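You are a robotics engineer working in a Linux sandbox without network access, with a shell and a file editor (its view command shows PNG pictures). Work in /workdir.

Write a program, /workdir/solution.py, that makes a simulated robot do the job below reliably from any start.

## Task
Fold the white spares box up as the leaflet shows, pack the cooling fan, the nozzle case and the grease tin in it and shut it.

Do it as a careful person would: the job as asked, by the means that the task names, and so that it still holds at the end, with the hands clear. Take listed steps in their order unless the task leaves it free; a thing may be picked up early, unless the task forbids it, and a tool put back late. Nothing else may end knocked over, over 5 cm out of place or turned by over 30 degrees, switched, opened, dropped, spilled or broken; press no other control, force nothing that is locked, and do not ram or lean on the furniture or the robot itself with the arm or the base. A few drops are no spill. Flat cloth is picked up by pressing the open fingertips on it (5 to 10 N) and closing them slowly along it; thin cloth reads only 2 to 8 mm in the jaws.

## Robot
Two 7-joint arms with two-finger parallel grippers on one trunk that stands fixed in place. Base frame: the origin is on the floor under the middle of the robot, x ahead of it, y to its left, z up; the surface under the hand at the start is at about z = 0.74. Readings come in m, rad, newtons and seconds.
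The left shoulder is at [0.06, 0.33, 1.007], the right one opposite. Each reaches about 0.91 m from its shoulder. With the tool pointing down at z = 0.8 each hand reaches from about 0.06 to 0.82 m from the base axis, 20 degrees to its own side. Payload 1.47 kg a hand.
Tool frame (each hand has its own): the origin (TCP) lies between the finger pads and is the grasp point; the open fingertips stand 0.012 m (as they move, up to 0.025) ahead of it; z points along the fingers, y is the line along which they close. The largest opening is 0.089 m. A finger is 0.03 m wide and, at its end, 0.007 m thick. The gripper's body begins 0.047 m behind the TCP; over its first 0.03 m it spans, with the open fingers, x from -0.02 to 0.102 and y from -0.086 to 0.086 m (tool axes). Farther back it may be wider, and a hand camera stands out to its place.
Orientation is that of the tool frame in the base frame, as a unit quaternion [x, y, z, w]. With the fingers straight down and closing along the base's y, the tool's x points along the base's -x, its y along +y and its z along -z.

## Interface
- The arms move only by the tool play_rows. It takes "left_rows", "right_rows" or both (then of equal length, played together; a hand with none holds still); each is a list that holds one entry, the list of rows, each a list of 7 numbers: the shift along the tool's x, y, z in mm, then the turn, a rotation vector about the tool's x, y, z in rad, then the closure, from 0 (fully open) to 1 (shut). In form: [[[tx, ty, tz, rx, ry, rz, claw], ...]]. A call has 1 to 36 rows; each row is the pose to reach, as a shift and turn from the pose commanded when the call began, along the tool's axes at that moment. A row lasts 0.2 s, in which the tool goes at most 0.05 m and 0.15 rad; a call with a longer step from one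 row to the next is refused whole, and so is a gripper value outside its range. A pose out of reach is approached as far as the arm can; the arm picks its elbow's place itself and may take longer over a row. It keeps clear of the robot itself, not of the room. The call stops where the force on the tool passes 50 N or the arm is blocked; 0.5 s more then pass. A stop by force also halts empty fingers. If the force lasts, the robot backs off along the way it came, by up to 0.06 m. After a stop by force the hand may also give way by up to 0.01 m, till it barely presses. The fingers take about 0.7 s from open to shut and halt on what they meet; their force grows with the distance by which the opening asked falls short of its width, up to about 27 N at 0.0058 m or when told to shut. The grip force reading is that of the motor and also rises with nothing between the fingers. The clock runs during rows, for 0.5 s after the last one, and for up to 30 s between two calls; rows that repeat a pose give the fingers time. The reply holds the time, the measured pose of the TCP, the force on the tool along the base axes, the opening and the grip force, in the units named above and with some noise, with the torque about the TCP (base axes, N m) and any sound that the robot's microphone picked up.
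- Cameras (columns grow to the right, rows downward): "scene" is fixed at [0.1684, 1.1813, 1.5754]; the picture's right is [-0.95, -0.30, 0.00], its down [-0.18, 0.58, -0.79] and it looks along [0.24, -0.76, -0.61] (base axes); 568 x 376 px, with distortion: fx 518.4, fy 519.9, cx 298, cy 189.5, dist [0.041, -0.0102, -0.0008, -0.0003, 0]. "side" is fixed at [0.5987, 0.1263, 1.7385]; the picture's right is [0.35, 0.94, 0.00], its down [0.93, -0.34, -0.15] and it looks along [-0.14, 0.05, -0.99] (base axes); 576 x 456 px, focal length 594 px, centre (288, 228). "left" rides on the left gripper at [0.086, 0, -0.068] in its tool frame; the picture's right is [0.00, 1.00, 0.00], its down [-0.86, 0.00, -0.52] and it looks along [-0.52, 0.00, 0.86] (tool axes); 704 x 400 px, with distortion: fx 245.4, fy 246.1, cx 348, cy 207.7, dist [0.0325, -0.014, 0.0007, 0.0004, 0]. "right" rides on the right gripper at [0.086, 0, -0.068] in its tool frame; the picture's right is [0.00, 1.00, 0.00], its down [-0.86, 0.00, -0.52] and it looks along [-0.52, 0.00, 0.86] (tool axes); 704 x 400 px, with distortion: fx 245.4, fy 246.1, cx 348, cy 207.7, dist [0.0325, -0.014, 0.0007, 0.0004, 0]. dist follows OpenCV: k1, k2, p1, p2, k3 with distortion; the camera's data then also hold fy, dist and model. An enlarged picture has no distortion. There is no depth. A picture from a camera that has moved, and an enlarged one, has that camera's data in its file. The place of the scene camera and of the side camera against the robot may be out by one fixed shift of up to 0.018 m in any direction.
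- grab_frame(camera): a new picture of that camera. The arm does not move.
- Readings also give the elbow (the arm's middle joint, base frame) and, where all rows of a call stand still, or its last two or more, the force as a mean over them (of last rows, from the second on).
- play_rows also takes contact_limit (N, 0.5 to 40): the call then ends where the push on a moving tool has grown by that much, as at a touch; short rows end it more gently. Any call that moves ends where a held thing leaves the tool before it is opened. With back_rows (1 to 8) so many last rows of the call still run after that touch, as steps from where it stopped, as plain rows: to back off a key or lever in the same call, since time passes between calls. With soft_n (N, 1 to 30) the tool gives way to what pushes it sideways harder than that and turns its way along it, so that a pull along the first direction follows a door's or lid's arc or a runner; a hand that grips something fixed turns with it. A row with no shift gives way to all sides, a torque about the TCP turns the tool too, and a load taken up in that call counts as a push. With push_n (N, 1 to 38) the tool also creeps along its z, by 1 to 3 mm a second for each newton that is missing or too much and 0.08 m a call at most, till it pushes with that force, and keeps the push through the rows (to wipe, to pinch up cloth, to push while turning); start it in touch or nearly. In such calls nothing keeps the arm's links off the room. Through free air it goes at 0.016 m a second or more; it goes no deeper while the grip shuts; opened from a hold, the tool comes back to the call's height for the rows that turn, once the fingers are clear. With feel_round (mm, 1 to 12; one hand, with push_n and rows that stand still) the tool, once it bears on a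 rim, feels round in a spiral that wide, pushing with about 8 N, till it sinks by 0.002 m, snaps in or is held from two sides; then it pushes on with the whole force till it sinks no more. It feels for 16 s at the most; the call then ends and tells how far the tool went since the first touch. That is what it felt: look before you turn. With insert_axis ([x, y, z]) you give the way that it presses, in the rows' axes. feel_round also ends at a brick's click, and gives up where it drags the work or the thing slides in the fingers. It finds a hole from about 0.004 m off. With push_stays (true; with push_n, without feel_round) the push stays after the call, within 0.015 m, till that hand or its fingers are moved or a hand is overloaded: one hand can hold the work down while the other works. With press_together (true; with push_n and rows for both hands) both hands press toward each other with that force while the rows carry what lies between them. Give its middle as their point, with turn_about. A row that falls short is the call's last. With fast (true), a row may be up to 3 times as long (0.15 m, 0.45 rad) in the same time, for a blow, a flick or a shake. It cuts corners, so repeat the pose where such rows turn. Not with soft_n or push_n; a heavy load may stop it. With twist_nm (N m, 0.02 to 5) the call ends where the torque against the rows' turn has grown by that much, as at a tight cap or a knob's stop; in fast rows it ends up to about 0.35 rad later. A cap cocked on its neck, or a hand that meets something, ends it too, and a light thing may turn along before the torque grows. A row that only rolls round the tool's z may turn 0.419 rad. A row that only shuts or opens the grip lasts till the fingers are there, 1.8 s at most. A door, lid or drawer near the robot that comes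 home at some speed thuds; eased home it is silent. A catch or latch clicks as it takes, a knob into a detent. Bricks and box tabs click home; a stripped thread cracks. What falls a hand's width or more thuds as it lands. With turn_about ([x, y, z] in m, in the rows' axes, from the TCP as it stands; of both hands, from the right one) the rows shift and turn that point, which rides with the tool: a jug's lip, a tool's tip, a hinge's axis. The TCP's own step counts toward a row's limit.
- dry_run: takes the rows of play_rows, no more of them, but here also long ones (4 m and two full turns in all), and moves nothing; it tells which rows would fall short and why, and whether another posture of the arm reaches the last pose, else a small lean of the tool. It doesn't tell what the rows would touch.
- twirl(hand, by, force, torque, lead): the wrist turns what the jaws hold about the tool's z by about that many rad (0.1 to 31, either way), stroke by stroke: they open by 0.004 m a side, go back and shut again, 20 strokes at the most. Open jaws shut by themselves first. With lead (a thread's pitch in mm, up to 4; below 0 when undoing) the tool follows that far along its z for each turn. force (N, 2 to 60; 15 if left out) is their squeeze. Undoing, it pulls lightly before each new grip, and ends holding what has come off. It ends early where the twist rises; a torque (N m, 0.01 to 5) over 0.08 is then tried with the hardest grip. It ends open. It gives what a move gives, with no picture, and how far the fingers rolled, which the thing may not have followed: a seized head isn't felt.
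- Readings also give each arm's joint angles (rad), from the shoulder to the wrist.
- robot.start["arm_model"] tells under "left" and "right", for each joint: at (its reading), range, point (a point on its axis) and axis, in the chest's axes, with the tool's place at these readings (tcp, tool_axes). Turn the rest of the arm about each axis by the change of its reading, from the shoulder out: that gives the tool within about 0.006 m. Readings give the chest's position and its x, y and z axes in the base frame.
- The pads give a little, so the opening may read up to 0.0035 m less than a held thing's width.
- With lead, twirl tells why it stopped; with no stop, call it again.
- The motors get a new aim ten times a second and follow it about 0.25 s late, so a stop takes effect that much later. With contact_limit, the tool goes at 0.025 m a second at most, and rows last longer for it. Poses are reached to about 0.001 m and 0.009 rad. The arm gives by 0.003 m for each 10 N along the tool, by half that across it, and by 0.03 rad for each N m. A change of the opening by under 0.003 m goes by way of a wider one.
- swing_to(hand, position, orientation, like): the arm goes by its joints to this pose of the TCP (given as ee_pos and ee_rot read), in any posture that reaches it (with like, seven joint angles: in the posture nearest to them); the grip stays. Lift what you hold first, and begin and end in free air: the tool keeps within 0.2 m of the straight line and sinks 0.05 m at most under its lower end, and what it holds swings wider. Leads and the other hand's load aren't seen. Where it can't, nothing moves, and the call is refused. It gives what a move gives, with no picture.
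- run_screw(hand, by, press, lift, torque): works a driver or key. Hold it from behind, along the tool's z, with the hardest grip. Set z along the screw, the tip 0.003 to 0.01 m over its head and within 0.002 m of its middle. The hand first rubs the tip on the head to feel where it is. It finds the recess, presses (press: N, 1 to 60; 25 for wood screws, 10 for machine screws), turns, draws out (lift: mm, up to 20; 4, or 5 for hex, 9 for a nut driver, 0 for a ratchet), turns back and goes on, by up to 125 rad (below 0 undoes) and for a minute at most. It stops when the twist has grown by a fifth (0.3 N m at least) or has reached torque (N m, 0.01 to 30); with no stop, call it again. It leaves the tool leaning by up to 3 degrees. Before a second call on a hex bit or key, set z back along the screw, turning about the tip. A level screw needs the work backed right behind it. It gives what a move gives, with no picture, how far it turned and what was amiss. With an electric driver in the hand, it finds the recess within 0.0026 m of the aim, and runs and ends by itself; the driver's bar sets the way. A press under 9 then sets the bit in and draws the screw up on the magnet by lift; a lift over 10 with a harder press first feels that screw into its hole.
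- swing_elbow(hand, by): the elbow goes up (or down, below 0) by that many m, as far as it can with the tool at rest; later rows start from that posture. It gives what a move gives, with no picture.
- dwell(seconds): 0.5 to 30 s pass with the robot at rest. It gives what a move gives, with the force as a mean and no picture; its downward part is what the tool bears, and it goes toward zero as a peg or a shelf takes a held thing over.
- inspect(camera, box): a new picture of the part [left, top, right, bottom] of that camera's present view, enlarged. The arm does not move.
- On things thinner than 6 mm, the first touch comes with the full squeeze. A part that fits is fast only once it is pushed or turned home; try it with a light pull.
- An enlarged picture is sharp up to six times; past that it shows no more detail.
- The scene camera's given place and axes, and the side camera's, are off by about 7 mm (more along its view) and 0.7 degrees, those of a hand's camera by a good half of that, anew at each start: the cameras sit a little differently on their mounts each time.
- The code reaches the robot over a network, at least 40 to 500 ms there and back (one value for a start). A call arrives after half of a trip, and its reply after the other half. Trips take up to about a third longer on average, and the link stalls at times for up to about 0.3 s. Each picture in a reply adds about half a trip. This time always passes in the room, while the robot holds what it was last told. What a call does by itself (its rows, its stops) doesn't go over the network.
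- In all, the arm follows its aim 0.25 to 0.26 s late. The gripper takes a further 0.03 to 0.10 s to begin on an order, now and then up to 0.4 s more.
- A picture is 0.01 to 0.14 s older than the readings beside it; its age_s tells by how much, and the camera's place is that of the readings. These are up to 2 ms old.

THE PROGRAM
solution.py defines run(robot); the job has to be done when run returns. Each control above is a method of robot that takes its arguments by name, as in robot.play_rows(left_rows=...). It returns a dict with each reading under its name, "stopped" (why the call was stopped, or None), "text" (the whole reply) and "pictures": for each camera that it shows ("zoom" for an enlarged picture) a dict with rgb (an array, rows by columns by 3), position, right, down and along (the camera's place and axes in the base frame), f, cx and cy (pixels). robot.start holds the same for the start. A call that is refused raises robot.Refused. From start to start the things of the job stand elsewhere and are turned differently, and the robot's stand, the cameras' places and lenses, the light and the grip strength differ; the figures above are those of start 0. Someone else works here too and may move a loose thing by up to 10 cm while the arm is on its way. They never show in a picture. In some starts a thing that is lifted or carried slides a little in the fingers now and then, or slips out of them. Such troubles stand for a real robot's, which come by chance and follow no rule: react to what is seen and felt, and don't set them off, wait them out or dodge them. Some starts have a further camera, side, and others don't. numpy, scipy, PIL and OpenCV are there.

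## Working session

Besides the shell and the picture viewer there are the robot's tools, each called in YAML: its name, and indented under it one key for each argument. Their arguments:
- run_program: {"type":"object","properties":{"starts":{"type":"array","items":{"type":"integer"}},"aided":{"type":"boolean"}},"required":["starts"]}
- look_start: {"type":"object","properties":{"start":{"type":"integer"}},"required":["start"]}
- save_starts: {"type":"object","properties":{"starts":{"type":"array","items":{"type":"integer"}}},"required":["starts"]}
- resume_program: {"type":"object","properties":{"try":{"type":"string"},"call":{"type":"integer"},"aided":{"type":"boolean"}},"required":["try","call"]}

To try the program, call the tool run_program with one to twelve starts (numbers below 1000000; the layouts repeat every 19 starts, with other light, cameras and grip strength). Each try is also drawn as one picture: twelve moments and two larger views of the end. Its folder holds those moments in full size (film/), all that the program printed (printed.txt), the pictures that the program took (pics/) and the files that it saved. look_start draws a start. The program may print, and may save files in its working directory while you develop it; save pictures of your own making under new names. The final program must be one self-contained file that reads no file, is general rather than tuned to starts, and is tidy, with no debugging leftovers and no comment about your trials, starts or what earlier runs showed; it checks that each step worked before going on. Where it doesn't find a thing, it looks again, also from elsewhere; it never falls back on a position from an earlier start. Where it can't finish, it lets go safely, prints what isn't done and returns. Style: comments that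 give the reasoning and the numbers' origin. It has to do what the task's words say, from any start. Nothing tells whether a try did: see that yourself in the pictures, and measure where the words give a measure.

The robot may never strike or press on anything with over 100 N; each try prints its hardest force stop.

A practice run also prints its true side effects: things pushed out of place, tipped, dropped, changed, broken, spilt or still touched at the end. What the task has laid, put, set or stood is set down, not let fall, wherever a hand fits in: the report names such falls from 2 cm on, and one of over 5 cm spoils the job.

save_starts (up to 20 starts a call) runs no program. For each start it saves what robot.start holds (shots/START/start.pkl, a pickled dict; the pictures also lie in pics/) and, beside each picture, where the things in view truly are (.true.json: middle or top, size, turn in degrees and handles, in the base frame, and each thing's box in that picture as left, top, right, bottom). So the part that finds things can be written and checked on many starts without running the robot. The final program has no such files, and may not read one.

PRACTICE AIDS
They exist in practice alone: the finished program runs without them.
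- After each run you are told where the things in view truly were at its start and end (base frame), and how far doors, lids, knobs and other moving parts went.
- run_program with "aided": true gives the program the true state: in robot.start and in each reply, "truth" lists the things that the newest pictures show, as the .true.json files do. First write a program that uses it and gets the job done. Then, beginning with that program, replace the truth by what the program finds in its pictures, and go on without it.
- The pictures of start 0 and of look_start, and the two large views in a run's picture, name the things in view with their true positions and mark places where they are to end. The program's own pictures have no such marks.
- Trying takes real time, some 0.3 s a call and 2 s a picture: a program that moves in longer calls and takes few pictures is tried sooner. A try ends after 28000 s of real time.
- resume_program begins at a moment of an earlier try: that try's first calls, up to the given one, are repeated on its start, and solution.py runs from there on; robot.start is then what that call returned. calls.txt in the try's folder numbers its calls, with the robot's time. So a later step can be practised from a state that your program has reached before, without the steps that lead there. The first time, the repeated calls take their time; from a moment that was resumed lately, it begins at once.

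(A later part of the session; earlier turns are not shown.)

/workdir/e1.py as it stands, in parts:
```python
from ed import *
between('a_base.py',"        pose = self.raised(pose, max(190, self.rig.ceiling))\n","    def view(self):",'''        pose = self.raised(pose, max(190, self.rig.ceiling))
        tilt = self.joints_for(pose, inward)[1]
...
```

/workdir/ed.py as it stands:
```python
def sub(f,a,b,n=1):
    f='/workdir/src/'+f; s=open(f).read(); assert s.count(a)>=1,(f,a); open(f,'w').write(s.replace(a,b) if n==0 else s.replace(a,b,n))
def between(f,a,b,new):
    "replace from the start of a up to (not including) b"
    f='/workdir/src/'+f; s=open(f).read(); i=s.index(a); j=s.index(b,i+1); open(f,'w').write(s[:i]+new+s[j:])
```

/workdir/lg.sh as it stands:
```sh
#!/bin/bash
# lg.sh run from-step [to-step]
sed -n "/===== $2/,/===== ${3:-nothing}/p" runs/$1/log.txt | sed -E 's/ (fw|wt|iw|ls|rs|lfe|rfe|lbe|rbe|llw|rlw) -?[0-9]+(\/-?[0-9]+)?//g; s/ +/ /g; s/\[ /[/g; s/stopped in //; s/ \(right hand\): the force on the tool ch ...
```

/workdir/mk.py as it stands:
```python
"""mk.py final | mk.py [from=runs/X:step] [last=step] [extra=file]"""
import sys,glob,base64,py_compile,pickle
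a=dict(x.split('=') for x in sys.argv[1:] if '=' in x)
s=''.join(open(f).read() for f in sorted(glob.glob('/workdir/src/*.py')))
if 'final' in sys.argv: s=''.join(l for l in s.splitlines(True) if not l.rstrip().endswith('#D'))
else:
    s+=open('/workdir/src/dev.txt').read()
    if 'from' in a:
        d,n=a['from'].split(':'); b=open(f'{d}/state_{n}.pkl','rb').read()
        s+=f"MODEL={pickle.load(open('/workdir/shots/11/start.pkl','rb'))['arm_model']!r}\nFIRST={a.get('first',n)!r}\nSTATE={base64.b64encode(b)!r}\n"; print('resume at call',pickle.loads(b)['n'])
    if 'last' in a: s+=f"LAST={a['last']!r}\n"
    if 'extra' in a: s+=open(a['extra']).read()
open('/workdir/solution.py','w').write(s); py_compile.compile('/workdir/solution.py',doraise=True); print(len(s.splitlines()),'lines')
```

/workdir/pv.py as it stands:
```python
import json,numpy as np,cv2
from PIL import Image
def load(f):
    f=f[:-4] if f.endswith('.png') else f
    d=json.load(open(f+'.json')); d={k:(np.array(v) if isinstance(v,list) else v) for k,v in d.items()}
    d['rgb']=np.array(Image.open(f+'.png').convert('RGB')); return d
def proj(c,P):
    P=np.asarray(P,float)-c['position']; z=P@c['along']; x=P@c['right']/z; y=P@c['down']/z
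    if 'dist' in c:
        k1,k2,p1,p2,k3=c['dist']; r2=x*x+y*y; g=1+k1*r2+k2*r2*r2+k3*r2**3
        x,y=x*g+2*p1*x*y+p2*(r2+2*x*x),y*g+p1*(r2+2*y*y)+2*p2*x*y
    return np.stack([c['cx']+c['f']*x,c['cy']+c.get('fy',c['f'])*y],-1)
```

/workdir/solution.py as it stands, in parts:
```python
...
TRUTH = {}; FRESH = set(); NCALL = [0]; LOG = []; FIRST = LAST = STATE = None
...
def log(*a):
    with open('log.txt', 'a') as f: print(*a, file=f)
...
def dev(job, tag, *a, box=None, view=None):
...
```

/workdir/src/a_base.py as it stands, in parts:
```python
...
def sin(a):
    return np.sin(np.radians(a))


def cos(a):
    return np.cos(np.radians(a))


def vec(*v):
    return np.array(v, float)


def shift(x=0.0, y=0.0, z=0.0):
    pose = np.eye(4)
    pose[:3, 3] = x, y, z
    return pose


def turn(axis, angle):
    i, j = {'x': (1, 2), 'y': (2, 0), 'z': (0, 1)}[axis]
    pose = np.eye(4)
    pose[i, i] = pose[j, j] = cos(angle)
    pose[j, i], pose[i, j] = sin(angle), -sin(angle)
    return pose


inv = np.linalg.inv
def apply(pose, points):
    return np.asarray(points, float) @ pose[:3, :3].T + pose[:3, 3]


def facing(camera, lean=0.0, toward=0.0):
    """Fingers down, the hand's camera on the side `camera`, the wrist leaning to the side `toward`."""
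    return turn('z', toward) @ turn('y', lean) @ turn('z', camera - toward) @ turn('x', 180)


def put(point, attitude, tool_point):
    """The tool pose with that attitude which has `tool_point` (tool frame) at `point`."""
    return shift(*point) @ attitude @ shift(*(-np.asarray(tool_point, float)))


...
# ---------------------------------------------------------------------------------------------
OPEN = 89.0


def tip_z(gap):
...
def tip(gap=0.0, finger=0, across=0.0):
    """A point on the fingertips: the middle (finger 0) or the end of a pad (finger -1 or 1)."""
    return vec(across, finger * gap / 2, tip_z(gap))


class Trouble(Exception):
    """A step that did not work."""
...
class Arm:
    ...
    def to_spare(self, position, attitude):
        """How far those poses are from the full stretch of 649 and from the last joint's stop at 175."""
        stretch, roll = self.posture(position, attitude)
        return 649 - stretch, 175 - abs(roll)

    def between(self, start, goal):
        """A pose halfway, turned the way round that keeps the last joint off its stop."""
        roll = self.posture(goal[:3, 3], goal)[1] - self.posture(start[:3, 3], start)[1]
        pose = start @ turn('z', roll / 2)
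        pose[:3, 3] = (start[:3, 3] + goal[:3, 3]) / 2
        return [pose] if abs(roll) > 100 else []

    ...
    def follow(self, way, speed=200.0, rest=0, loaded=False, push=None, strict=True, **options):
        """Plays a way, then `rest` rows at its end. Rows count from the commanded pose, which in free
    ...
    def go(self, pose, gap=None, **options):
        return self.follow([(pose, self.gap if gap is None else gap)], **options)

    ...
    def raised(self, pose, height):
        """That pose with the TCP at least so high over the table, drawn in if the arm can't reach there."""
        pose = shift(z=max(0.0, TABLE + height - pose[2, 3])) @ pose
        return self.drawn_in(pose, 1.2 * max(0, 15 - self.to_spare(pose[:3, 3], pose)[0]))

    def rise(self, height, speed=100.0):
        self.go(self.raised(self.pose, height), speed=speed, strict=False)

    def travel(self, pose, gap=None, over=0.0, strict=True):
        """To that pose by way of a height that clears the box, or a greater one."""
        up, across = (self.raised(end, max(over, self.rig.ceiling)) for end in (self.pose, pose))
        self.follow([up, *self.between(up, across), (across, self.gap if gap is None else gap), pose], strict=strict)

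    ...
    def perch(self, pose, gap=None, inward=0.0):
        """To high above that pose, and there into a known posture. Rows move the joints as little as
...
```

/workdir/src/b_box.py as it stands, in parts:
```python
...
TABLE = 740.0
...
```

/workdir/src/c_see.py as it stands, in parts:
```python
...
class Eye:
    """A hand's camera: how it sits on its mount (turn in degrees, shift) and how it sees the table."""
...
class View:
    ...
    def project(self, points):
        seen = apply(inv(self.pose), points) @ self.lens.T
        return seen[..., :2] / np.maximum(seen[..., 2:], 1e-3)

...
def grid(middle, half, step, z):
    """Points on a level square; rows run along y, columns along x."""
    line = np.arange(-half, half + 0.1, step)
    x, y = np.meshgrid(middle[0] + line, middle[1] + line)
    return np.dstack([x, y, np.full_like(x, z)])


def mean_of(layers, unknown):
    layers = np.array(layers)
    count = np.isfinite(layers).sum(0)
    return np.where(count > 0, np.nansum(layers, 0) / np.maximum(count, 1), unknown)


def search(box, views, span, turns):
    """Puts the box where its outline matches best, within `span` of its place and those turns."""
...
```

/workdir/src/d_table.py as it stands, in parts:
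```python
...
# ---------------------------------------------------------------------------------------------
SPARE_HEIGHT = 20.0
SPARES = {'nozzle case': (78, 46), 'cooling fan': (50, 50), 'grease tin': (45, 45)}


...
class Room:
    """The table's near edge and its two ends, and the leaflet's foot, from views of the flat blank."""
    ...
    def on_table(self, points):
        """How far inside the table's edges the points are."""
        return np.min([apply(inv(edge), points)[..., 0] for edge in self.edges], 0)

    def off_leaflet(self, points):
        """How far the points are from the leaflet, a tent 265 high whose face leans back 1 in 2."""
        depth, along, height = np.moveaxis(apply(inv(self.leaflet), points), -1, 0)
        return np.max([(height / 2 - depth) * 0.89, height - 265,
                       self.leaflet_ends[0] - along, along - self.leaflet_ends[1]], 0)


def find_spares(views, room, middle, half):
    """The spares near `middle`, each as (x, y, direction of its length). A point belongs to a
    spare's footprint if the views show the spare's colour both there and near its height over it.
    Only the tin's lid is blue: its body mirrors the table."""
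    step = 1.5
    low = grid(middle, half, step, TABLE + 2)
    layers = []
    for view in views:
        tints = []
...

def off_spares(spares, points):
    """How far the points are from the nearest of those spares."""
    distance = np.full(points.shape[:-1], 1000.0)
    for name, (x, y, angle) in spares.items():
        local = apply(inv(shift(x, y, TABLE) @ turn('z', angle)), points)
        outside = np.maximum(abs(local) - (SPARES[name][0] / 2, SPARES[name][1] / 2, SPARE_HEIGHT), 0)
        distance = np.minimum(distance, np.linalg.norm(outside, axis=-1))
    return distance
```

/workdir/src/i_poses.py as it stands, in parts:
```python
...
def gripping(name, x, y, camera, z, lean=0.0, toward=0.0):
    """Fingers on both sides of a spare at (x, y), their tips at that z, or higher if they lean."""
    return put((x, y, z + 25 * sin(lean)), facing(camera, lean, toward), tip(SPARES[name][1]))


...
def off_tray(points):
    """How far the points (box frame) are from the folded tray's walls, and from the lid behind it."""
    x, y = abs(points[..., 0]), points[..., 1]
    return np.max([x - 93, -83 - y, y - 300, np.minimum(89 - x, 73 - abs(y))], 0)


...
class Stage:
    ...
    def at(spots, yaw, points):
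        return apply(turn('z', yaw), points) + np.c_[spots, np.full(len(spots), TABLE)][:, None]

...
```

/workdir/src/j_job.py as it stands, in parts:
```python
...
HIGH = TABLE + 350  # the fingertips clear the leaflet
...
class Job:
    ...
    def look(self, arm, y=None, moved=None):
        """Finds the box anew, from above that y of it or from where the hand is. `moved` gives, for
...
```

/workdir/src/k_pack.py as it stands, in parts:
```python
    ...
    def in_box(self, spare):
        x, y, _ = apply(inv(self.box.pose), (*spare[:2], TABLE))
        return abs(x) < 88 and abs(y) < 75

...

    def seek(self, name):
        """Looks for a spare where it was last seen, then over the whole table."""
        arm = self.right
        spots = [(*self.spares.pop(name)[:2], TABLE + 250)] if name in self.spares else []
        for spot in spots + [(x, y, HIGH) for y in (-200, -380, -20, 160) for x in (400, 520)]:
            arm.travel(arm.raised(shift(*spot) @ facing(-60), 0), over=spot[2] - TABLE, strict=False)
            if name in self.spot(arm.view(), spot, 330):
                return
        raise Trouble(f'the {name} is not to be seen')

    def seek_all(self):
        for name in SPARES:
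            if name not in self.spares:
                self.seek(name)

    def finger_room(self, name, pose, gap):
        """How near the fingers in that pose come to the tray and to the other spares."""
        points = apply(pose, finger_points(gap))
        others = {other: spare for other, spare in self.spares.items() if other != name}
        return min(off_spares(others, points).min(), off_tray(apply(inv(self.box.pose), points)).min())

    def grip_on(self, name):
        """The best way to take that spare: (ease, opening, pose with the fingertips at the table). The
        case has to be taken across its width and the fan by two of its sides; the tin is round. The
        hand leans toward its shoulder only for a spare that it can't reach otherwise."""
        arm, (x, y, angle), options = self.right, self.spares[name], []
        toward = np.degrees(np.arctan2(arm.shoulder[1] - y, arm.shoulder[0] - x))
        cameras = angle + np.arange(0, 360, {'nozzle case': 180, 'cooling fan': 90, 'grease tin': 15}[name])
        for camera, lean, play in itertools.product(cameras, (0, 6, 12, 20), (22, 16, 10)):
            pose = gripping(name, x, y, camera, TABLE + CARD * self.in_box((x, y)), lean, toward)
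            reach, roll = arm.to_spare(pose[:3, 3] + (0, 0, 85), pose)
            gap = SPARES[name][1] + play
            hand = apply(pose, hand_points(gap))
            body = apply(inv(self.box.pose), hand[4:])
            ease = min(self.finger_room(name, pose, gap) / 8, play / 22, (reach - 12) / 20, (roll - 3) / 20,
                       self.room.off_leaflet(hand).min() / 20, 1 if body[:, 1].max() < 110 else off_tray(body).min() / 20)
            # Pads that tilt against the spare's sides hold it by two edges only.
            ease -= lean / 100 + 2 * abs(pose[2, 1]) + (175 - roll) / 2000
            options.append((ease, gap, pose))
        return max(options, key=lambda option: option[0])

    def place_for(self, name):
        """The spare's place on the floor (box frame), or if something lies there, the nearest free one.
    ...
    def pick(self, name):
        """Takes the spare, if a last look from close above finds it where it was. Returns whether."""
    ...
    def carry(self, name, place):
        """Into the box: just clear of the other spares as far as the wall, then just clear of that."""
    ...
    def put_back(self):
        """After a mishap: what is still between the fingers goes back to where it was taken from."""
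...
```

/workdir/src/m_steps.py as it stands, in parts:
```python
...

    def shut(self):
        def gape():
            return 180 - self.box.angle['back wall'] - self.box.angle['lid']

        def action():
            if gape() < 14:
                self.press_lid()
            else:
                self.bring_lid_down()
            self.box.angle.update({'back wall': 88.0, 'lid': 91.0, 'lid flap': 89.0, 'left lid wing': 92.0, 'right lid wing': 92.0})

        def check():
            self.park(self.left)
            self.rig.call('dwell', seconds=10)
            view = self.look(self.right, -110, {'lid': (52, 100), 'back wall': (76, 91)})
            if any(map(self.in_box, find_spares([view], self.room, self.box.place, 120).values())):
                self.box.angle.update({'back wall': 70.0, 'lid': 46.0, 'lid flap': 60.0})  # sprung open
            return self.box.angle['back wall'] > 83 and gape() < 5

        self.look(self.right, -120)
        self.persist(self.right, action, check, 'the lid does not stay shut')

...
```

View /workdir/v/a.png

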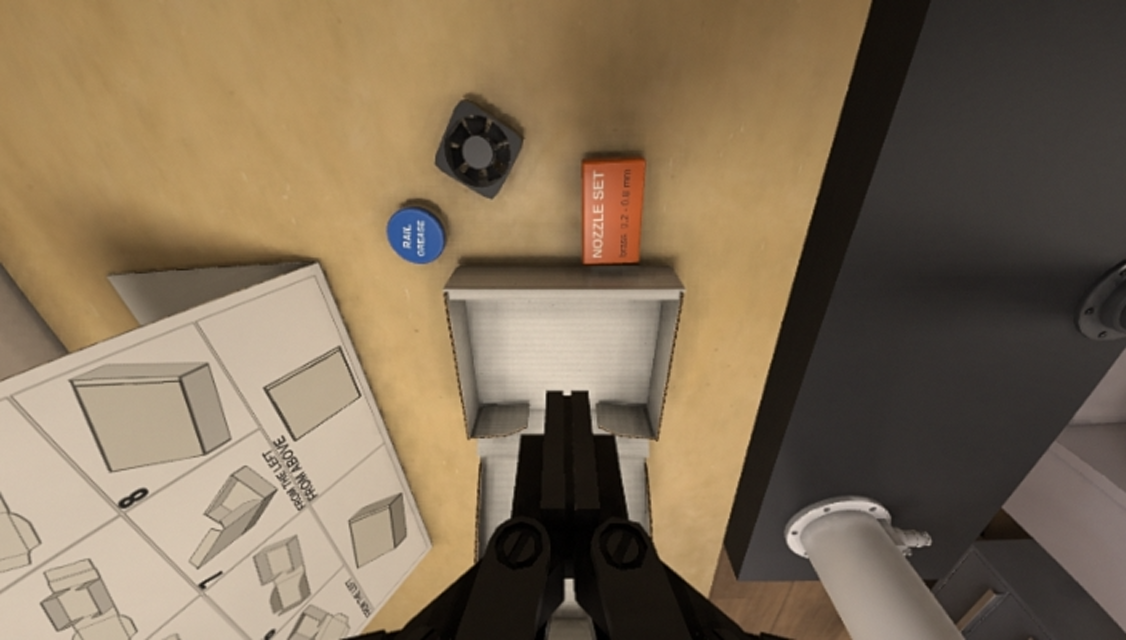

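```bash
cd /workdir && cat > x_drop.py <<'E'
def pack(self):
    arm = self.right
    for d in (-30, -19, -7, 8, 19):
      for name in ('grease tin', 'cooling fan', 'nozzle case'):
        x = {'grease tin': 45, 'cooling fan': 0, 'nozzle case': -45}[name]
        self.look(arm, -120)
        T = TRUTH[name]
        if T['tilt'] % 180 > 8 and T['tilt'] < 172 or T['centre'][2] > 0.757: continue
        self.spares.update({n: vec(TRUTH[n]['centre'][0] * 1000, TRUTH[n]['centre'][1] * 1000, TRUTH[n]['yaw']) for n in SPARES})
        ease, gap, pose = self.grip_on(name)
        if ease < -0.3: log('no grip', name, ease); continue
        try:
            arm.perch(pose, gap); arm.go(shift(z=85) @ pose); arm.go(shift(z=5) @ pose, speed=60); arm.go(arm.aim, 0, loaded=True, rest=3)
            goal = self.box.pose @ gripping(name, x, -77 + d * (1.3 if name == 'nozzle case' else 1), 90, 72)
            up = arm.raised(arm.pose, 100)
            arm.follow([up, *arm.between(up, goal), goal])
            arm.go(arm.aim, arm.width + 6, rest=3); arm.rise(130)
        except Trouble as why: log(why); arm.rise(130)
        self.look(arm, -120)
        T = TRUTH[name]; log('DROP', NCALL[0], d, name, apply(inv(self.box.pose), vec(*T['centre']) * 1000), 'tilt', T['tilt'], 'yaw', T['yaw'])
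    raise Trouble('test')
Job.pack = pack
E
python mk.py from=runs/056_start30:pack extra=x_drop.py
```

```text
resume at call 261
1704 lines
```

resume_program:
  try: "056_start30"
  call: 261
  aided: true

```text
start 30: the program ran to its end; ended at 984 s after 112 calls; force stops 0; side effects: order grease was dropped, not set down; grease tin was let fall 5 cm into its place; picture: runs/060_start30/film.png
truly, at the start (base frame, m): white spares box middle [0.421, 0.008, 0.741], turned 1.0 degrees; cooling fan middle [0.449, -0.218, 0.75], turned 128.0 degrees; white spares box inside top [0.421, 0.01, 0.743], turned 1.0 degrees; nozzle case middle [0.314, -0.221, 0.75], turned -115.0 degrees; grease tin middle [0.62, -0.158, 0.75], turned -40.0 degrees; white spares box inner wall middle [0.423, -0.154, 0.741], turned to 0.0 degrees (shut 90.0, open 0.0); white spares box wall top middle [0.423, -0.126, 0.741], turned to -0.0 degrees (shut 90.0, open 0.0); white spares box back wall middle [0.42, 0.114, 0.741], turned to -0.0 degrees (shut 90.0, open 0.0); white spares box left side middle [0.305, 0.007, 0.741], turned to 0.0 degrees (shut 90.0, open 0.0); white spares box front wall middle [0.423, -0.098, 0.741], turned to -0.0 degrees (shut 90.0, open 0.0); white spares box left back ear middle [0.304, 0.113, 0.741], turned to 0.0 degrees (shut 90.0, open 0.0); white spares box left front ear middle [0.307, -0.101, 0.741], turned to -0.0 degrees (shut 90.0, open 0.0); white spares box right side middle [0.538, 0.009, 0.741], turned to 0.0 degrees (shut 90.0, open 0.0); white spares box right front ear middle [0.539, -0.098, 0.741], turned to -0.0 degrees (shut 90.0, open 0.0); white spares box right back ear middle [0.536, 0.115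, 0.741], turned to 0.0 degrees (shut 90.0, open 0.0); white spares box lid middle [0.419, 0.215, 0.741], turned to 0.0 degrees (shut 90.0, open 0.0)
truly, at the end (base frame, m): white spares box middle [0.407, 0.036, 0.741], turned -2.0 degrees; cooling fan middle [0.467, -0.102, 0.765], turned 159.0 degrees; white spares box inside top [0.407, 0.038, 0.743], turned -2.0 degrees; nozzle case middle [0.358, -0.085, 0.779], turned 82.0 degrees; grease tin middle [0.446, -0.061, 0.762], turned -2.0 degrees; white spares box lid flap middle [0.417, 0.267, 0.891], turned to 64.7 degrees (shut 90.0, open 0.0); white spares box left lid wing middle [0.33, 0.207, 0.839], turned to 97.3 degrees (shut 90.0, open 0.0); white spares box lid middle [0.415, 0.213, 0.823], turned to -0.5 degrees (shut 90.0, open 0.0); white spares box right lid wing middle [0.498, 0.2, 0.839], turned to 99.1 degrees (shut 90.0, open 0.0)
truly, parts that move: white spares box inner wall turns from 90 (shut) to 0 (open) degrees: 0 at the start, 0 to 90 on the way, 90 at the end; white spares box wall top turns from 90 (shut) to 0 (open) degrees: -0 at the start, -0 to 89.2 on the way, 89.1 at the end; white spares box back wall turns from 90 (shut) to 0 (open) degrees: -0 at the start, -0 to 41.6 on the way, 40.5 at the end; white spares box left side turns from 90 (shut) to 0 (open) degrees: 0 at the start, 0 to 90.1 on the way, 90.1 at the end; white spares box front wall turns from 90 (shut) to 0 (open) degrees: -0 at the start, -0 to 89.4 on the way, 89.4 at the end; white spares box left back ear turns from 90 (shut) to 0 (open) degrees: 0 at the start, 0 to 96.3 on the way, 96.3 at the end; white spares box left front ear turns from 90 (shut) to 0 (open) degrees: -0 at the start, -0 to 89.6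 on the way, 89.6 at the end; white spares box right side turns from 90 (shut) to 0 (open) degrees: 0 at the start, 0 to 89.2 on the way, 89.2 at the end
Stopped, as test. Not done: packing the spares, shutting the lid.
```

```bash
cd /workdir && grep -E "DROP|no grip|the right" runs/060_start30/log.txt | cut -c1-200; python - <<'E'
import cv2,glob
f=sorted(glob.glob('runs/060_start30/pics/*right.png'))[-1]
cv2.imwrite('v/a.png',cv2.resize(cv2.imread(f),None,fx=1.6,fy=1.6,interpolation=cv2.INTER_CUBIC))
E
```

```text
DROP 275 -30 grease tin [  56.7 -110.6   10. ] tilt 0 yaw 26.0
DROP 288 -30 cooling fan [  11.4 -171.    10. ] tilt 180 yaw 170.0
DROP 301 -30 nozzle case [ -39.1 -132.9   10. ] tilt 0 yaw -129.0
DROP 314 -19 grease tin [ 42. -93.  22.] tilt 88 yaw -3.0
DROP 327 -19 cooling fan [  65.1 -133.3   25. ] tilt 90 yaw 159.0
DROP 340 -19 nozzle case [ -44.1 -131.3   10. ] tilt 0 yaw -92.0
DROP 357 -7 nozzle case [ -45.  -121.5   39. ] tilt 90 yaw 82.0
```

View /workdir/v/a.png

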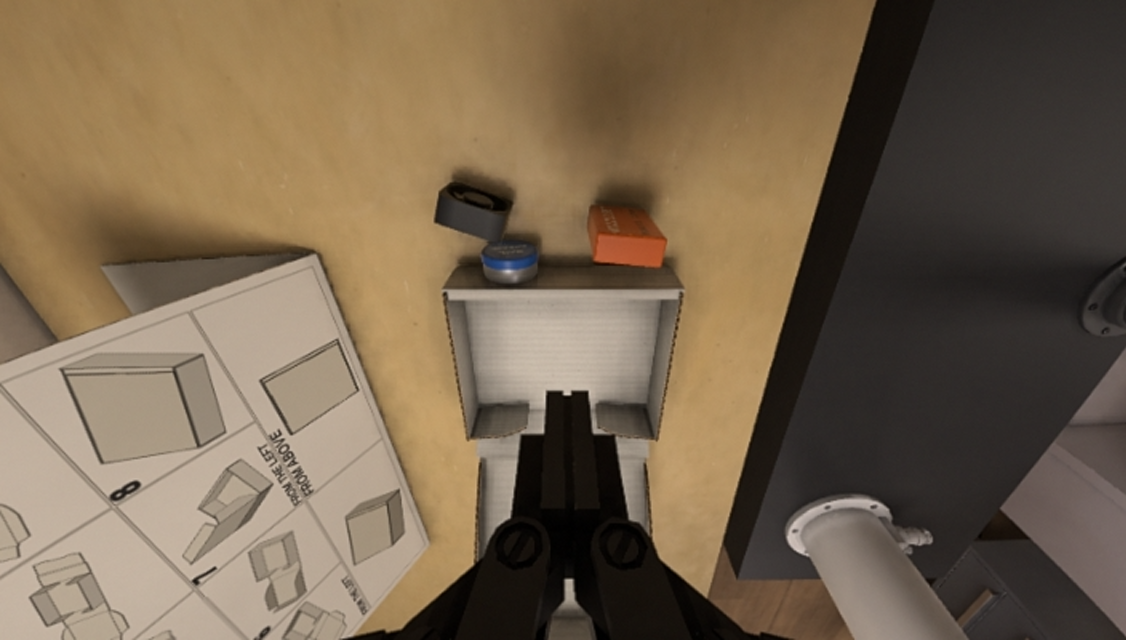

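```bash
cd /workdir && python - <<'E'
import glob,re,numpy as np
def nums(s): return np.array([float(x) for x in re.findall(r'-?\d+\.?\d*',s)])
n=0
for d in sorted(glob.glob('runs/05[0-7]*')):
    try: L=open(d+'/log.txt').read().split('\n')
    except: continue
    if any('===== shut' in l for l in L) and any('===== pack' in l for l in L): n+=1
    for i,l in enumerate(L):
        m=re.search(r'(over|set down) (nozzle case|cooling fan|grease tin)? ?([\d.]+)( [\d.]+)?',l)
        if m and ((m[1]=='over' and m[2] and float(m[3])<12) or (m[1]=='set down' and float(m[4])<12)):
            row=[re.search(r'row (\d+)',k)[1] for k in L[i-3:i] if 'STOP' in k and 'left the' in k]
            s=''.join(w[0] for w in (m[2] or '? ?').split()); box=None
            for k in L[i+1:i+12]:
                b=re.search(r'look right -120 \d+ \d+/\d+ \[([^\]]*)\]',k)
                if b: box=nums(b[1])
                q=re.search(s+r' \[([^\]]*)\]',k) if 'spares' in k and '?' not in s else None
                if q and box is not None:
                    p=nums(q[1])[:2]-box[:2];a=np.radians(box[2]);print(d[5:],m[1],s,row,np.round([p[0]*np.cos(a)+p[1]*np.sin(a),-p[0]*np.sin(a)+p[1]*np.cos(a)]));break
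            else: print(d[5:],m[1],s,row,'?')
print(n,'runs')
E
```

```text
052_start11 over nc ['7'] [ -85. -237.]
054_start17 over nc ['9'] [  92. -220.]
056_start22 over nc ['17'] [-115. -139.]
056_start22 over nc ['10'] [ -53. -134.]
056_start33 over nc ['9'] [ 148. -249.]
056_start35 over gt ['10'] [-211.  -17.]
057_start20 over gt ['14'] [ -44. -172.]
057_start31 over cf ['21'] [ -41. -128.]
39 runs
```

```bash
cd /workdir && cp -r src old/src_057 && python - <<'E'
from ed import *
between('d_table.py','def find_spares(','def off_spares(','''def tints(view, points):
    """For each spare, 1 where the view shows its colour at those points, else 0; nan where unseen."""
    pixels = view.project(points)
    blue, green, bright = (view.at(pixels, channel) for channel in range(3))
    orange, azure = green < 0.3 * np.maximum(blue, -0.6) - 0.08, blue > 0.75
    black = (bright < -0.85) & (blue > -0.05) & ~orange & ~azure
    clear_of_fingers = pixels[..., 1] < view.lens[1, 2] + 0.17 * view.lens[1, 1]
    return np.where(np.isfinite(blue) & clear_of_fingers, [orange, black, azure], np.nan)


def blob_like(mask, points, size, tolerance):
    """The blob whose sides are nearest to that size, as (x, y, direction of its length), or None."""
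    mask, found = cv2.morphologyEx(np.uint8(mask), cv2.MORPH_CLOSE, np.ones((5, 5))), None
    for contour in cv2.findContours(mask, cv2.RETR_EXTERNAL, cv2.CHAIN_APPROX_NONE)[0]:
        if len(contour) < 40:
            continue
        blob = cv2.drawContours(np.zeros_like(mask), [contour], -1, 1, -1)
        blob = cv2.morphologyEx(blob, cv2.MORPH_OPEN, cv2.getStructuringElement(cv2.MORPH_ELLIPSE, (5, 5))) > 0
        if blob.any():
            centre, sides, angle = cv2.minAreaRect(np.float32(points[blob][:, :2]))
            error = np.abs(np.sort(sides)[::-1] + MESH - size).max()
            if error < tolerance:
                tolerance, found = error, vec(*centre, angle + 90 * (sides[1] > sides[0]))
    return found


def find_spares(views, room, middle, half):
    """The spares that lie flat near `middle`. A point belongs to a spare's footprint if the views show
    the spare's colour both there and near its height over it. Only the tin's lid is blue: its body
    mirrors the table. A blob more than 8 off the size is something else, or partly hidden."""
    low, layers = grid(middle, half, MESH, TABLE + 2), []
    for view in views:
        foot, top = tints(view, low), tints(view, low + (0, 0, SPARE_HEIGHT - 4))
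        layers.append([*top[:2] * np.nan_to_num(foot[:2]), top[2]])
    masks = (mean_of(layers, 0) > 0.45) & (room.on_table(low) > 0) & (room.off_leaflet(low) > 0)
    found = {name: blob_like(mask, low, size, 8) for (name, size), mask in zip(SPARES.items(), masks)}
    return {name: spare for name, spare in found.items() if spare is not None}


def find_tumbled(view, room, name, middle, half):
    """That spare in any attitude, or None. Its place is exact only if the camera is straight above it."""
    points = grid(middle, half, MESH, TABLE + 40)
    mask = (tints(view, points)[list(SPARES).index(name)] > 0) & (room.on_table(points) > 0) & (room.off_leaflet(points) > 0)
    return blob_like(mask, points, (SPARES[name][0], 35), 36)


''')
sub('d_table.py',"SPARE_HEIGHT = 20.0\n","SPARE_HEIGHT = 20.0\nMESH = 1.5  # of the maps in which the spares are sought: about a pixel\n")
E
python - <<'E'
exec(open('lib.py').read())
s=pickle.load(open('runs/060_start30/state_end.pkl','rb'));print(s['n'])
room=Room.__new__(Room);room.__dict__=s['room'];eye=Eye();eye.__dict__=s['arms']['right'][2]
f=sorted(glob.glob('runs/060_start30/pics/*right.png'))[-1];v=View(load(f),eye)
print(find_spares([v],room,(400,-100),300),[find_tumbled(v,room,n,(400,-100),300) for n in SPARES],v.pose[:3,3])
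E
```

```text
369
{} [array([354.6, -80. , 171.3]), array([404.5,  66.5, 180. ]), array([443.5, -65.5, 180. ])] [ 400.6 -173.2 1065.7]
```

```bash
cd /workdir && python - <<'E'
exec(open('lib.py').read())
s=pickle.load(open('runs/060_start30/state_end.pkl','rb'))
room=Room.__new__(Room);room.__dict__=s['room'];eye=Eye();eye.__dict__=s['arms']['right'][2]
f=sorted(glob.glob('runs/060_start30/pics/*right.png'))[-1];v=View(load(f),eye)
P=grid((400,-50),200,1.5,780);t=np.nan_to_num(tints(v,P),nan=0.3)
px=v.project(P);im=np.dstack([map_coordinates(cv2.undistort(load(f)['rgb'],v.lens,load(f)['dist'])[...,c],(px[...,1],px[...,0]),order=1) for c in (2,1,0)])
cv2.imwrite('v/a.png',cv2.resize(np.hstack([im,np.uint8(t.transpose(1,2,0)[...,::-1]*255)]),None,fx=2,fy=2,interpolation=0))
for p in ((467,-102,785),(467,-112,765),(404,66,780)): print([v.at(v.project(np.array([p],float)),c) for c in range(3)])
E
```

```text
[array([0.5], dtype=float32), array([0.1], dtype=float32), array([-1.], dtype=float32)]
[array([-0.], dtype=float32), array([-0.], dtype=float32), array([-1.2], dtype=float32)]
[array([0.5], dtype=float32), array([0.1], dtype=float32), array([-0.], dtype=float32)]
```

View /workdir/v/a.png

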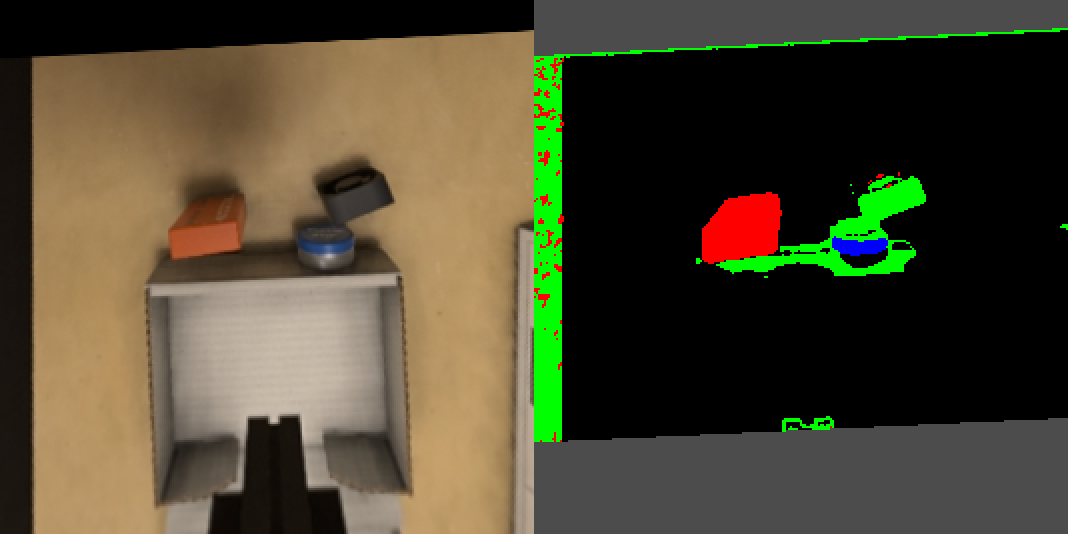

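```bash
cd /workdir && python - <<'E'
from ed import *
between('d_table.py','def find_tumbled(','def off_spares(','''def find_tumbled(view, room, name, middle, half):
    """That spare in any attitude, or None. Its place is exact only if the camera is straight above it."""
    points = grid(middle, half, MESH, TABLE + 40)
    mask = (tints(view, points)[list(SPARES).index(name)] > 0) & (room.on_table(points) > 0) & (room.off_leaflet(points) > 0)
    if name == 'cooling fan':  # deep shade by the wall is as dark as the fan's frame, but browner
        mask &= view.at(view.project(points), 0) > 0.3
    return blob_like(mask, points, (SPARES[name][0], 35), 36)


''')
between('k_pack.py','    def seek(self, name):','    def seek_all(','''    def seek(self, name):
        """Looks for a spare where it was last seen, at the box, then over the whole table. One that has
        slipped onto the wall may have tumbled onto its edge, and is laid flat again."""
        arm = self.right
        spots = [(*self.spares.pop(name)[:2], TABLE + 250)] if name in self.spares else []
        spots += [apply(self.box.pose, (0, -80, 280))] + [(x, y, HIGH) for y in (-200, -380, -20, 160) for x in (400, 520)]
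        for _ in range(4):
            tumbled = []
            for spot in spots:
                arm.travel(arm.raised(shift(*spot) @ facing(-60), 0), OPEN, over=spot[2] - TABLE, strict=False)
                view = arm.view()
                if name in self.spot(view, spot, 330):
                    return
                tumbled.append(find_tumbled(view, self.room, name, self.box.place, 330))
            dev(self, 'tumbled', name, *tumbled)  #D
            if not any(self.pull_clear(name, spare) for spare in tumbled if spare is not None):
                break
        raise Trouble(f'the {name} is not to be seen')

    def pull_clear(self, name, spare):
        """A fingertip on the spare's top pulls it toward free room, if it can across the spare's length,
        so that one on edge falls flat. Returns whether the finger found it."""
        arm, others = self.right, {other: place for other, place in self.spares.items() if other != name}
        for _ in range(2):
            arm.travel(arm.raised(put((*spare[:2], TABLE + 320), facing(-60), CAMERA), 0), OPEN, strict=False)
            spare = find_tumbled(arm.view(), self.room, name, spare, 90)
            if spare is None:
                return False
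        top = shift(*spare[:2], TABLE)

        def room(direction):
            ahead = apply(top @ turn('z', direction), [(distance, 0, 10) for distance in range(0, 70, 5)])
            free = np.min([off_tray(apply(inv(self.box.pose), ahead)), off_spares(others, ahead),
                           self.room.on_table(ahead) - 30, self.room.off_leaflet(ahead)], 0)
            return min(free.min(), 0) + min(free[-1], 25) + 10 * abs(sin(direction - spare[2]))

        direction = max(spare[2] + vec(0, 90, 180, 270), key=room)
        pose = max((top @ turn('z', direction) @ put((3, 0, 0), facing(side), tip()) for side in (90, -90)),
                   key=lambda option: arm.to_spare(option[:3, 3], option)[1])
        arm.perch(pose, 0)
        arm.go(shift(z=90) @ pose)
        touched = arm.go(shift(z=15) @ pose, speed=20, contact_limit=3)
        dev(self, 'pull', name, spare, direction, touched, apply(arm.pose, tip()))  #D
        if touched:
            arm.go(shift(45 * cos(direction), 45 * sin(direction)) @ arm.aim, speed=20, loaded=True, push=vec(0, 0, -4))
        arm.rise(110, speed=60)
        return touched

''')
sub('a_base.py',"OPEN = 89.0\n","OPEN = 89.0\nCAMERA = (86, 0, -68)  # in the tool frame\n")
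between('m_steps.py','    def pack(self):','    def shut(self):','''    def pack(self):
        misses = 0
        for _ in range(24):
            self.spot(self.look(self.right, -120), apply(self.box.pose, (0, -160, 0)), 300)
            loose = [name for name in SPARES if name not in self.packed]
            if not loose:
                return
            self.seek_all()
            # The easiest first, and of those the nearest: it makes room, and nothing is carried over it.
            name = max(loose, key=lambda n: min(self.grip_on(n)[0], 0.8)
                       - np.linalg.norm(self.spares[n][:2] - self.box.place[:2]) / 2000)
            misses += 1
            try:
                if misses > 8 and self.in_box(self.spares[name]):  # it fell in, and lies too tight to be taken again
                    self.packed.add(name)
                elif misses % 4 == 0:  # it lies against something, or not as it seems to
                    self.pull_clear(name, self.spares[name])
                else:
                    place = self.place_for(name)
                    if self.pick(name):
                        misses = 0
                        self.carry(name, place)
            except Trouble as why:
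                print(f'Trying again, as {why}.')
                self.put_back()
        raise Trouble('not all the spares are in the box')

''')
E
cat > x_p.py <<'E'
_pack = Job.pack
def pack(self):
    self.packed = set()
    self.spares.update({'nozzle case': vec(314, -221, 0), 'cooling fan': vec(449, -218, 0), 'grease tin': vec(620, -158, 0)})
    _pack(self)
Job.pack = pack
E
python mk.py from=runs/060_start30:end first=pack extra=x_p.py; tail -3 runs/060_start30/calls.txt
```

```text
resume at call 369
1746 lines
371 981.9 s play_rows
372 982.7 s play_rows
373 983.9 s play_rows
```

resume_program:
  try: "060_start30"
  call: 369
  aided: true

```text
start 30: the program ran to its end; ended at 1185 s after 124 calls; force stops 0; side effects: order fan was dropped, not set down; order grease was dropped, not set down; cooling fan was let fall 6 cm into its place; grease tin was let fall 5 cm into its place; picture: runs/061_start30/film.png
truly, at the start (base frame, m): white spares box middle [0.421, 0.008, 0.741], turned 1.0 degrees; cooling fan middle [0.449, -0.218, 0.75], turned 128.0 degrees; white spares box inside top [0.421, 0.01, 0.743], turned 1.0 degrees; nozzle case middle [0.314, -0.221, 0.75], turned -115.0 degrees; grease tin middle [0.62, -0.158, 0.75], turned -40.0 degrees; white spares box inner wall middle [0.423, -0.154, 0.741], turned to 0.0 degrees (shut 90.0, open 0.0); white spares box wall top middle [0.423, -0.126, 0.741], turned to -0.0 degrees (shut 90.0, open 0.0); white spares box back wall middle [0.42, 0.114, 0.741], turned to -0.0 degrees (shut 90.0, open 0.0); white spares box left side middle [0.305, 0.007, 0.741], turned to 0.0 degrees (shut 90.0, open 0.0); white spares box front wall middle [0.423, -0.098, 0.741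], turned to -0.0 degrees (shut 90.0, open 0.0); white spares box left back ear middle [0.304, 0.113, 0.741], turned to 0.0 degrees (shut 90.0, open 0.0); white spares box left front ear middle [0.307, -0.101, 0.741], turned to -0.0 degrees (shut 90.0, open 0.0); white spares box right side middle [0.538, 0.009, 0.741], turned to 0.0 degrees (shut 90.0, open 0.0); white spares box right front ear middle [0.539, -0.098, 0.741], turned to -0.0 degrees (shut 90.0, open 0.0); white spares box right back ear middle [0.536, 0.115, 0.741], turned to 0.0 degrees (shut 90.0, open 0.0); white spares box lid middle [0.419, 0.215, 0.741], turned to 0.0 degrees (shut 90.0, open 0.0)
truly, at the end (base frame, m): white spares box middle [0.405, 0.032, 0.741], turned -3.0 degrees; cooling fan middle [0.449, -0.158, 0.765], turned -70.0 degrees; white spares box inside top [0.405, 0.034, 0.743], turned -3.0 degrees; nozzle case middle [0.367, 0.03, 0.753], turned -94.0 degrees; grease tin middle [0.448, -0.089, 0.75], turned -17.0 degrees; white spares box lid flap middle [0.419, 0.261, 0.893], turned to 64.7 degrees (shut 90.0, open 0.0); white spares box left lid wing middle [0.331, 0.204, 0.84], turned to 97.3 degrees (shut 90.0, open 0.0); white spares box lid middle [0.416, 0.209, 0.823], turned to -0.4 degrees (shut 90.0, open 0.0); white spares box right lid wing middle [0.499, 0.194, 0.84], turned to 99.1 degrees (shut 90.0, open 0.0)
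truly, parts that move: white spares box inner wall turns from 90 (shut) to 0 (open) degrees: 0 at the start, 0 to 90 on the way, 90 at the end; white spares box wall top turns from 90 (shut) to 0 (open) degrees: -0 at the start, -0 to 89.2 on the way, 89.2 at the end; white spares box back wall turns from 90 (shut) to 0 (open) degrees: -0 at the start, -0 to 41.6 on the way, 40.9 at the end; white spares box left side turns from 90 (shut) to 0 (open) degrees: 0 at the start, 0 to 90.1 on the way, 90.1 at the end; white spares box front wall turns from 90 (shut) to 0 (open) degrees: -0 at the start, -0 to 89.4 on the way, 89.4 at the end; white spares box left back ear turns from 90 (shut) to 0 (open) degrees: 0 at the start, 0 to 96.3 on the way, 96.3 at the end; white spares box left front ear turns from 90 (shut) to 0 (open) degrees: -0 at the start, -0 to 89.6 on the way, 89.6 at the end; white spares box right side turns from 90 (shut) to 0 (open) degrees: 0 at the start, 0 to 89.2 on the way, 89.2 at the end
Trying again, as the grease tin is not to be seen.
Stopped, as the grease tin is not to be seen. Not done: packing the spares, shutting the lid.
```

```bash
cd /workdir && ./lg.sh 061_start30 pack | grep -v "^ spares | unseen" | head -70
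```

```text
===== pack call 369 t 976.1 [2.1 0.7 -2.8 2.2 0.2 1.6 -0.8] [2.4 0.6 -2. 2.1 0.6 1.3 1.8]
371 t978 look right -120 0 187/213 [405.7 30.8 -3.5] err [0.7 -1.2 -0.5] bw 34/41 lf 67/65
 spares nc [346.8 -127. 117.6] err [-0.2 1. ] | unseen ['cf', 'gt']
 spares nc [346.5 -127.8 117.5] err [-0.5 0.2] | unseen ['cf', 'gt']
378 t996 gripped nozzle case 46.0 [-0.2 -0.2 -0.1] bw=41 fw=89 iw=90 lbe=96 lfe=90 llw=97 ls=90 lf=65 rbe=96 rs=89 wt=89
379 t1000 over nozzle case 46.0 [-0.2 0.3 -0.2] 
 STOP row 10 touch
381 t1004 set down 8.87 46.0 [0.5 -0.1 0.8] 
386 t1017 look right -120 0 187/215 [405.7 30.4 -3.6] err [0.7 -1.6 -0.6] bw 35/41 lf 67/65
 spares nc [366.4 32.4 86.1] err [-0.6 2.4] | unseen ['cf', 'gt']
 spares gt [446.6 -61.5 149. ] err [-0.4 5.5] | unseen ['nc', 'cf']
 spares nc [365.5 32.3 86.1] err [-1.5 2.3] | unseen ['cf', 'gt']
 spares nc [366. 33.7 85.8] err [-1. 3.7] | unseen ['cf', 'gt']
 spares nc [365.7 31.9 86.4] err [-1.3 1.9] | unseen ['cf', 'gt']
 spares nc [364.5 32.6 85.9] err [-2.5 2.6] | unseen ['cf', 'gt']
 spares nc [364.7 29.8 86.2] err [-2.3 -0.2] | unseen ['cf', 'gt']
 spares nc [364.4 30.6 86.2] err [-2.6 0.6] cf [310. -27.5 35. ] err [-141. 129.5] | unseen ['gt']
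413 t1062 look right -120 0 183/213 [405.8 30.3 -3.7] err [0.8 -1.7 -0.7] bw 35/41 lf 67/65
 spares nc [366.5 32.4 86.2] err [-0.5 2.4] | unseen ['cf', 'gt']
 spares nc [365. 33. 86.1] err [-2. 3.] | unseen ['cf', 'gt']
 spares nc [365.5 32.5 86.1] err [-1.5 2.5] | unseen ['cf', 'gt']
 spares nc [365.9 33.7 86.2] err [-1.1 3.7] | unseen ['cf', 'gt']
 spares nc [365.7 31.7 86.3] err [-1.3 1.7] | unseen ['cf', 'gt']
 spares nc [364.3 32.3 86.1] err [-2.7 2.3] | unseen ['cf', 'gt']
 spares nc [365.1 29.8 86.2] err [-1.9 -0.2] | unseen ['cf', 'gt']
 spares nc [364.5 30.3 85.9] err [-2.5 0.3] | unseen ['cf', 'gt']
437 t1101 tumbled grease tin [449.5 -71.2 174.6] [447.8 -71.7 180. ] [448.6 -72.6 177.4] [451.7 -72.1 174.8] None None [447. -71.7 180. ] [451.5 -71.1 176.6] None None rf
 STOP row 13 touch
444 t1114 pull grease tin [448. -71.2 180. ] 270.0 True [449.9 -76.9 784. ] 
 spares nc [365.2 32.8 86.1] err [-1.8 2.8] | unseen ['cf', 'gt']
 spares nc [365.3 32.6 86.4] err [-1.7 2.6] | unseen ['cf', 'gt']
 spares nc [366. 33.3 85.6] err [-1. 3.3] | unseen ['cf', 'gt']
 spares nc [365.6 32. 86.2] err [-1.4 2. ] | unseen ['cf', 'gt']
 spares nc [364.5 32.5 86.4] err [-2.5 2.5] | unseen ['cf', 'gt']
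 spares nc [365.1 29.8 86.1] err [-1.9 -0.2] | unseen ['cf', 'gt']
 spares nc [364.9 30.3 85.9] err [-2.1 0.3] | unseen ['cf', 'gt']
466 t1145 tumbled grease tin None None None None None None None None None None 
471 t1153 look right -120 0 188/212 [406.1 31.4 -3.5] err [1.1 -0.6 -0.5] bw 35/41 lf 67/65
 spares nc [366.6 33.4 86.5] err [-0.4 3.4] | unseen ['cf', 'gt']
 spares nc [365.6 32.5 86.2] err [-1.4 2.5] | unseen ['cf', 'gt']
 spares nc [365.9 33.5 86.2] err [-1.1 3.5] | unseen ['cf', 'gt']
 spares nc [365.7 31.6 85.9] err [-1.3 1.6] | unseen ['cf', 'gt']
 spares nc [364. 32.3 85.8] err [-3. 2.3] | unseen ['cf', 'gt']
 spares nc [365.3 30. 86.6] err [-1.7 0. ] | unseen ['cf', 'gt']
 spares nc [364.9 30.6 86.4] err [-2.1 0.6] | unseen ['cf', 'gt']
489 t1177 tumbled grease tin None None None None None None None None None 
===== end call 489 t 1176.7 [2.1 0.7 -2.8 2.2 0.2 1.6 -0.8] [1.2 0.8 -1. 0.8 0.6 1.8 1.6]
```

```bash
cd /workdir && cat > t26.py <<'E'
exec(open('lib.py').read())
d='runs/061_start30'
s=pickle.load(open(d+'/state_end.pkl','rb'))
room=Room.__new__(Room);room.__dict__=s['room'];eye=Eye();eye.__dict__=s['arms']['right'][2]
fs=sorted(glob.glob(d+'/pics/*right.png'))[-11:-1]
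rows=[]
for f in fs:
    v=View(load(f),eye);P=grid((448,-110),75,1.5,745);px=v.project(P)
    im=np.dstack([map_coordinates(cv2.undistort(load(f)['rgb'],v.lens,load(f)['dist'])[...,c],(px[...,1],px[...,0]),order=1) for c in (2,1,0)])
    b=np.uint8(np.clip(np.nan_to_num(v.at(px,0)),0,1.2)*210);t=np.nan_to_num(tints(v,P),nan=0.3)
    rows.append(np.vstack([im,np.dstack([b]*3),np.uint8(t.transpose(1,2,0)[...,::-1]*255)]));print(v.pose[:3,3])
cv2.imwrite('v/a.png',cv2.resize(np.hstack(rows),None,fx=1.6,fy=1.6,interpolation=0))
E
python t26.py
```

```text
[ 527.9   44.2 1157.3]
[ 394.9 -177.5 1066.1]
[ 446.7 -123.4 1086.2]
[ 448.  -272.7 1158.6]
[ 566.  -280.  1158.7]
[ 444.2 -450.9 1155.3]
[ 566.8 -455.2 1154.5]
[ 448.6  -94.6 1156.3]
[ 565.4  -99.4 1153.7]
[ 444.7   84.7 1159.4]
```

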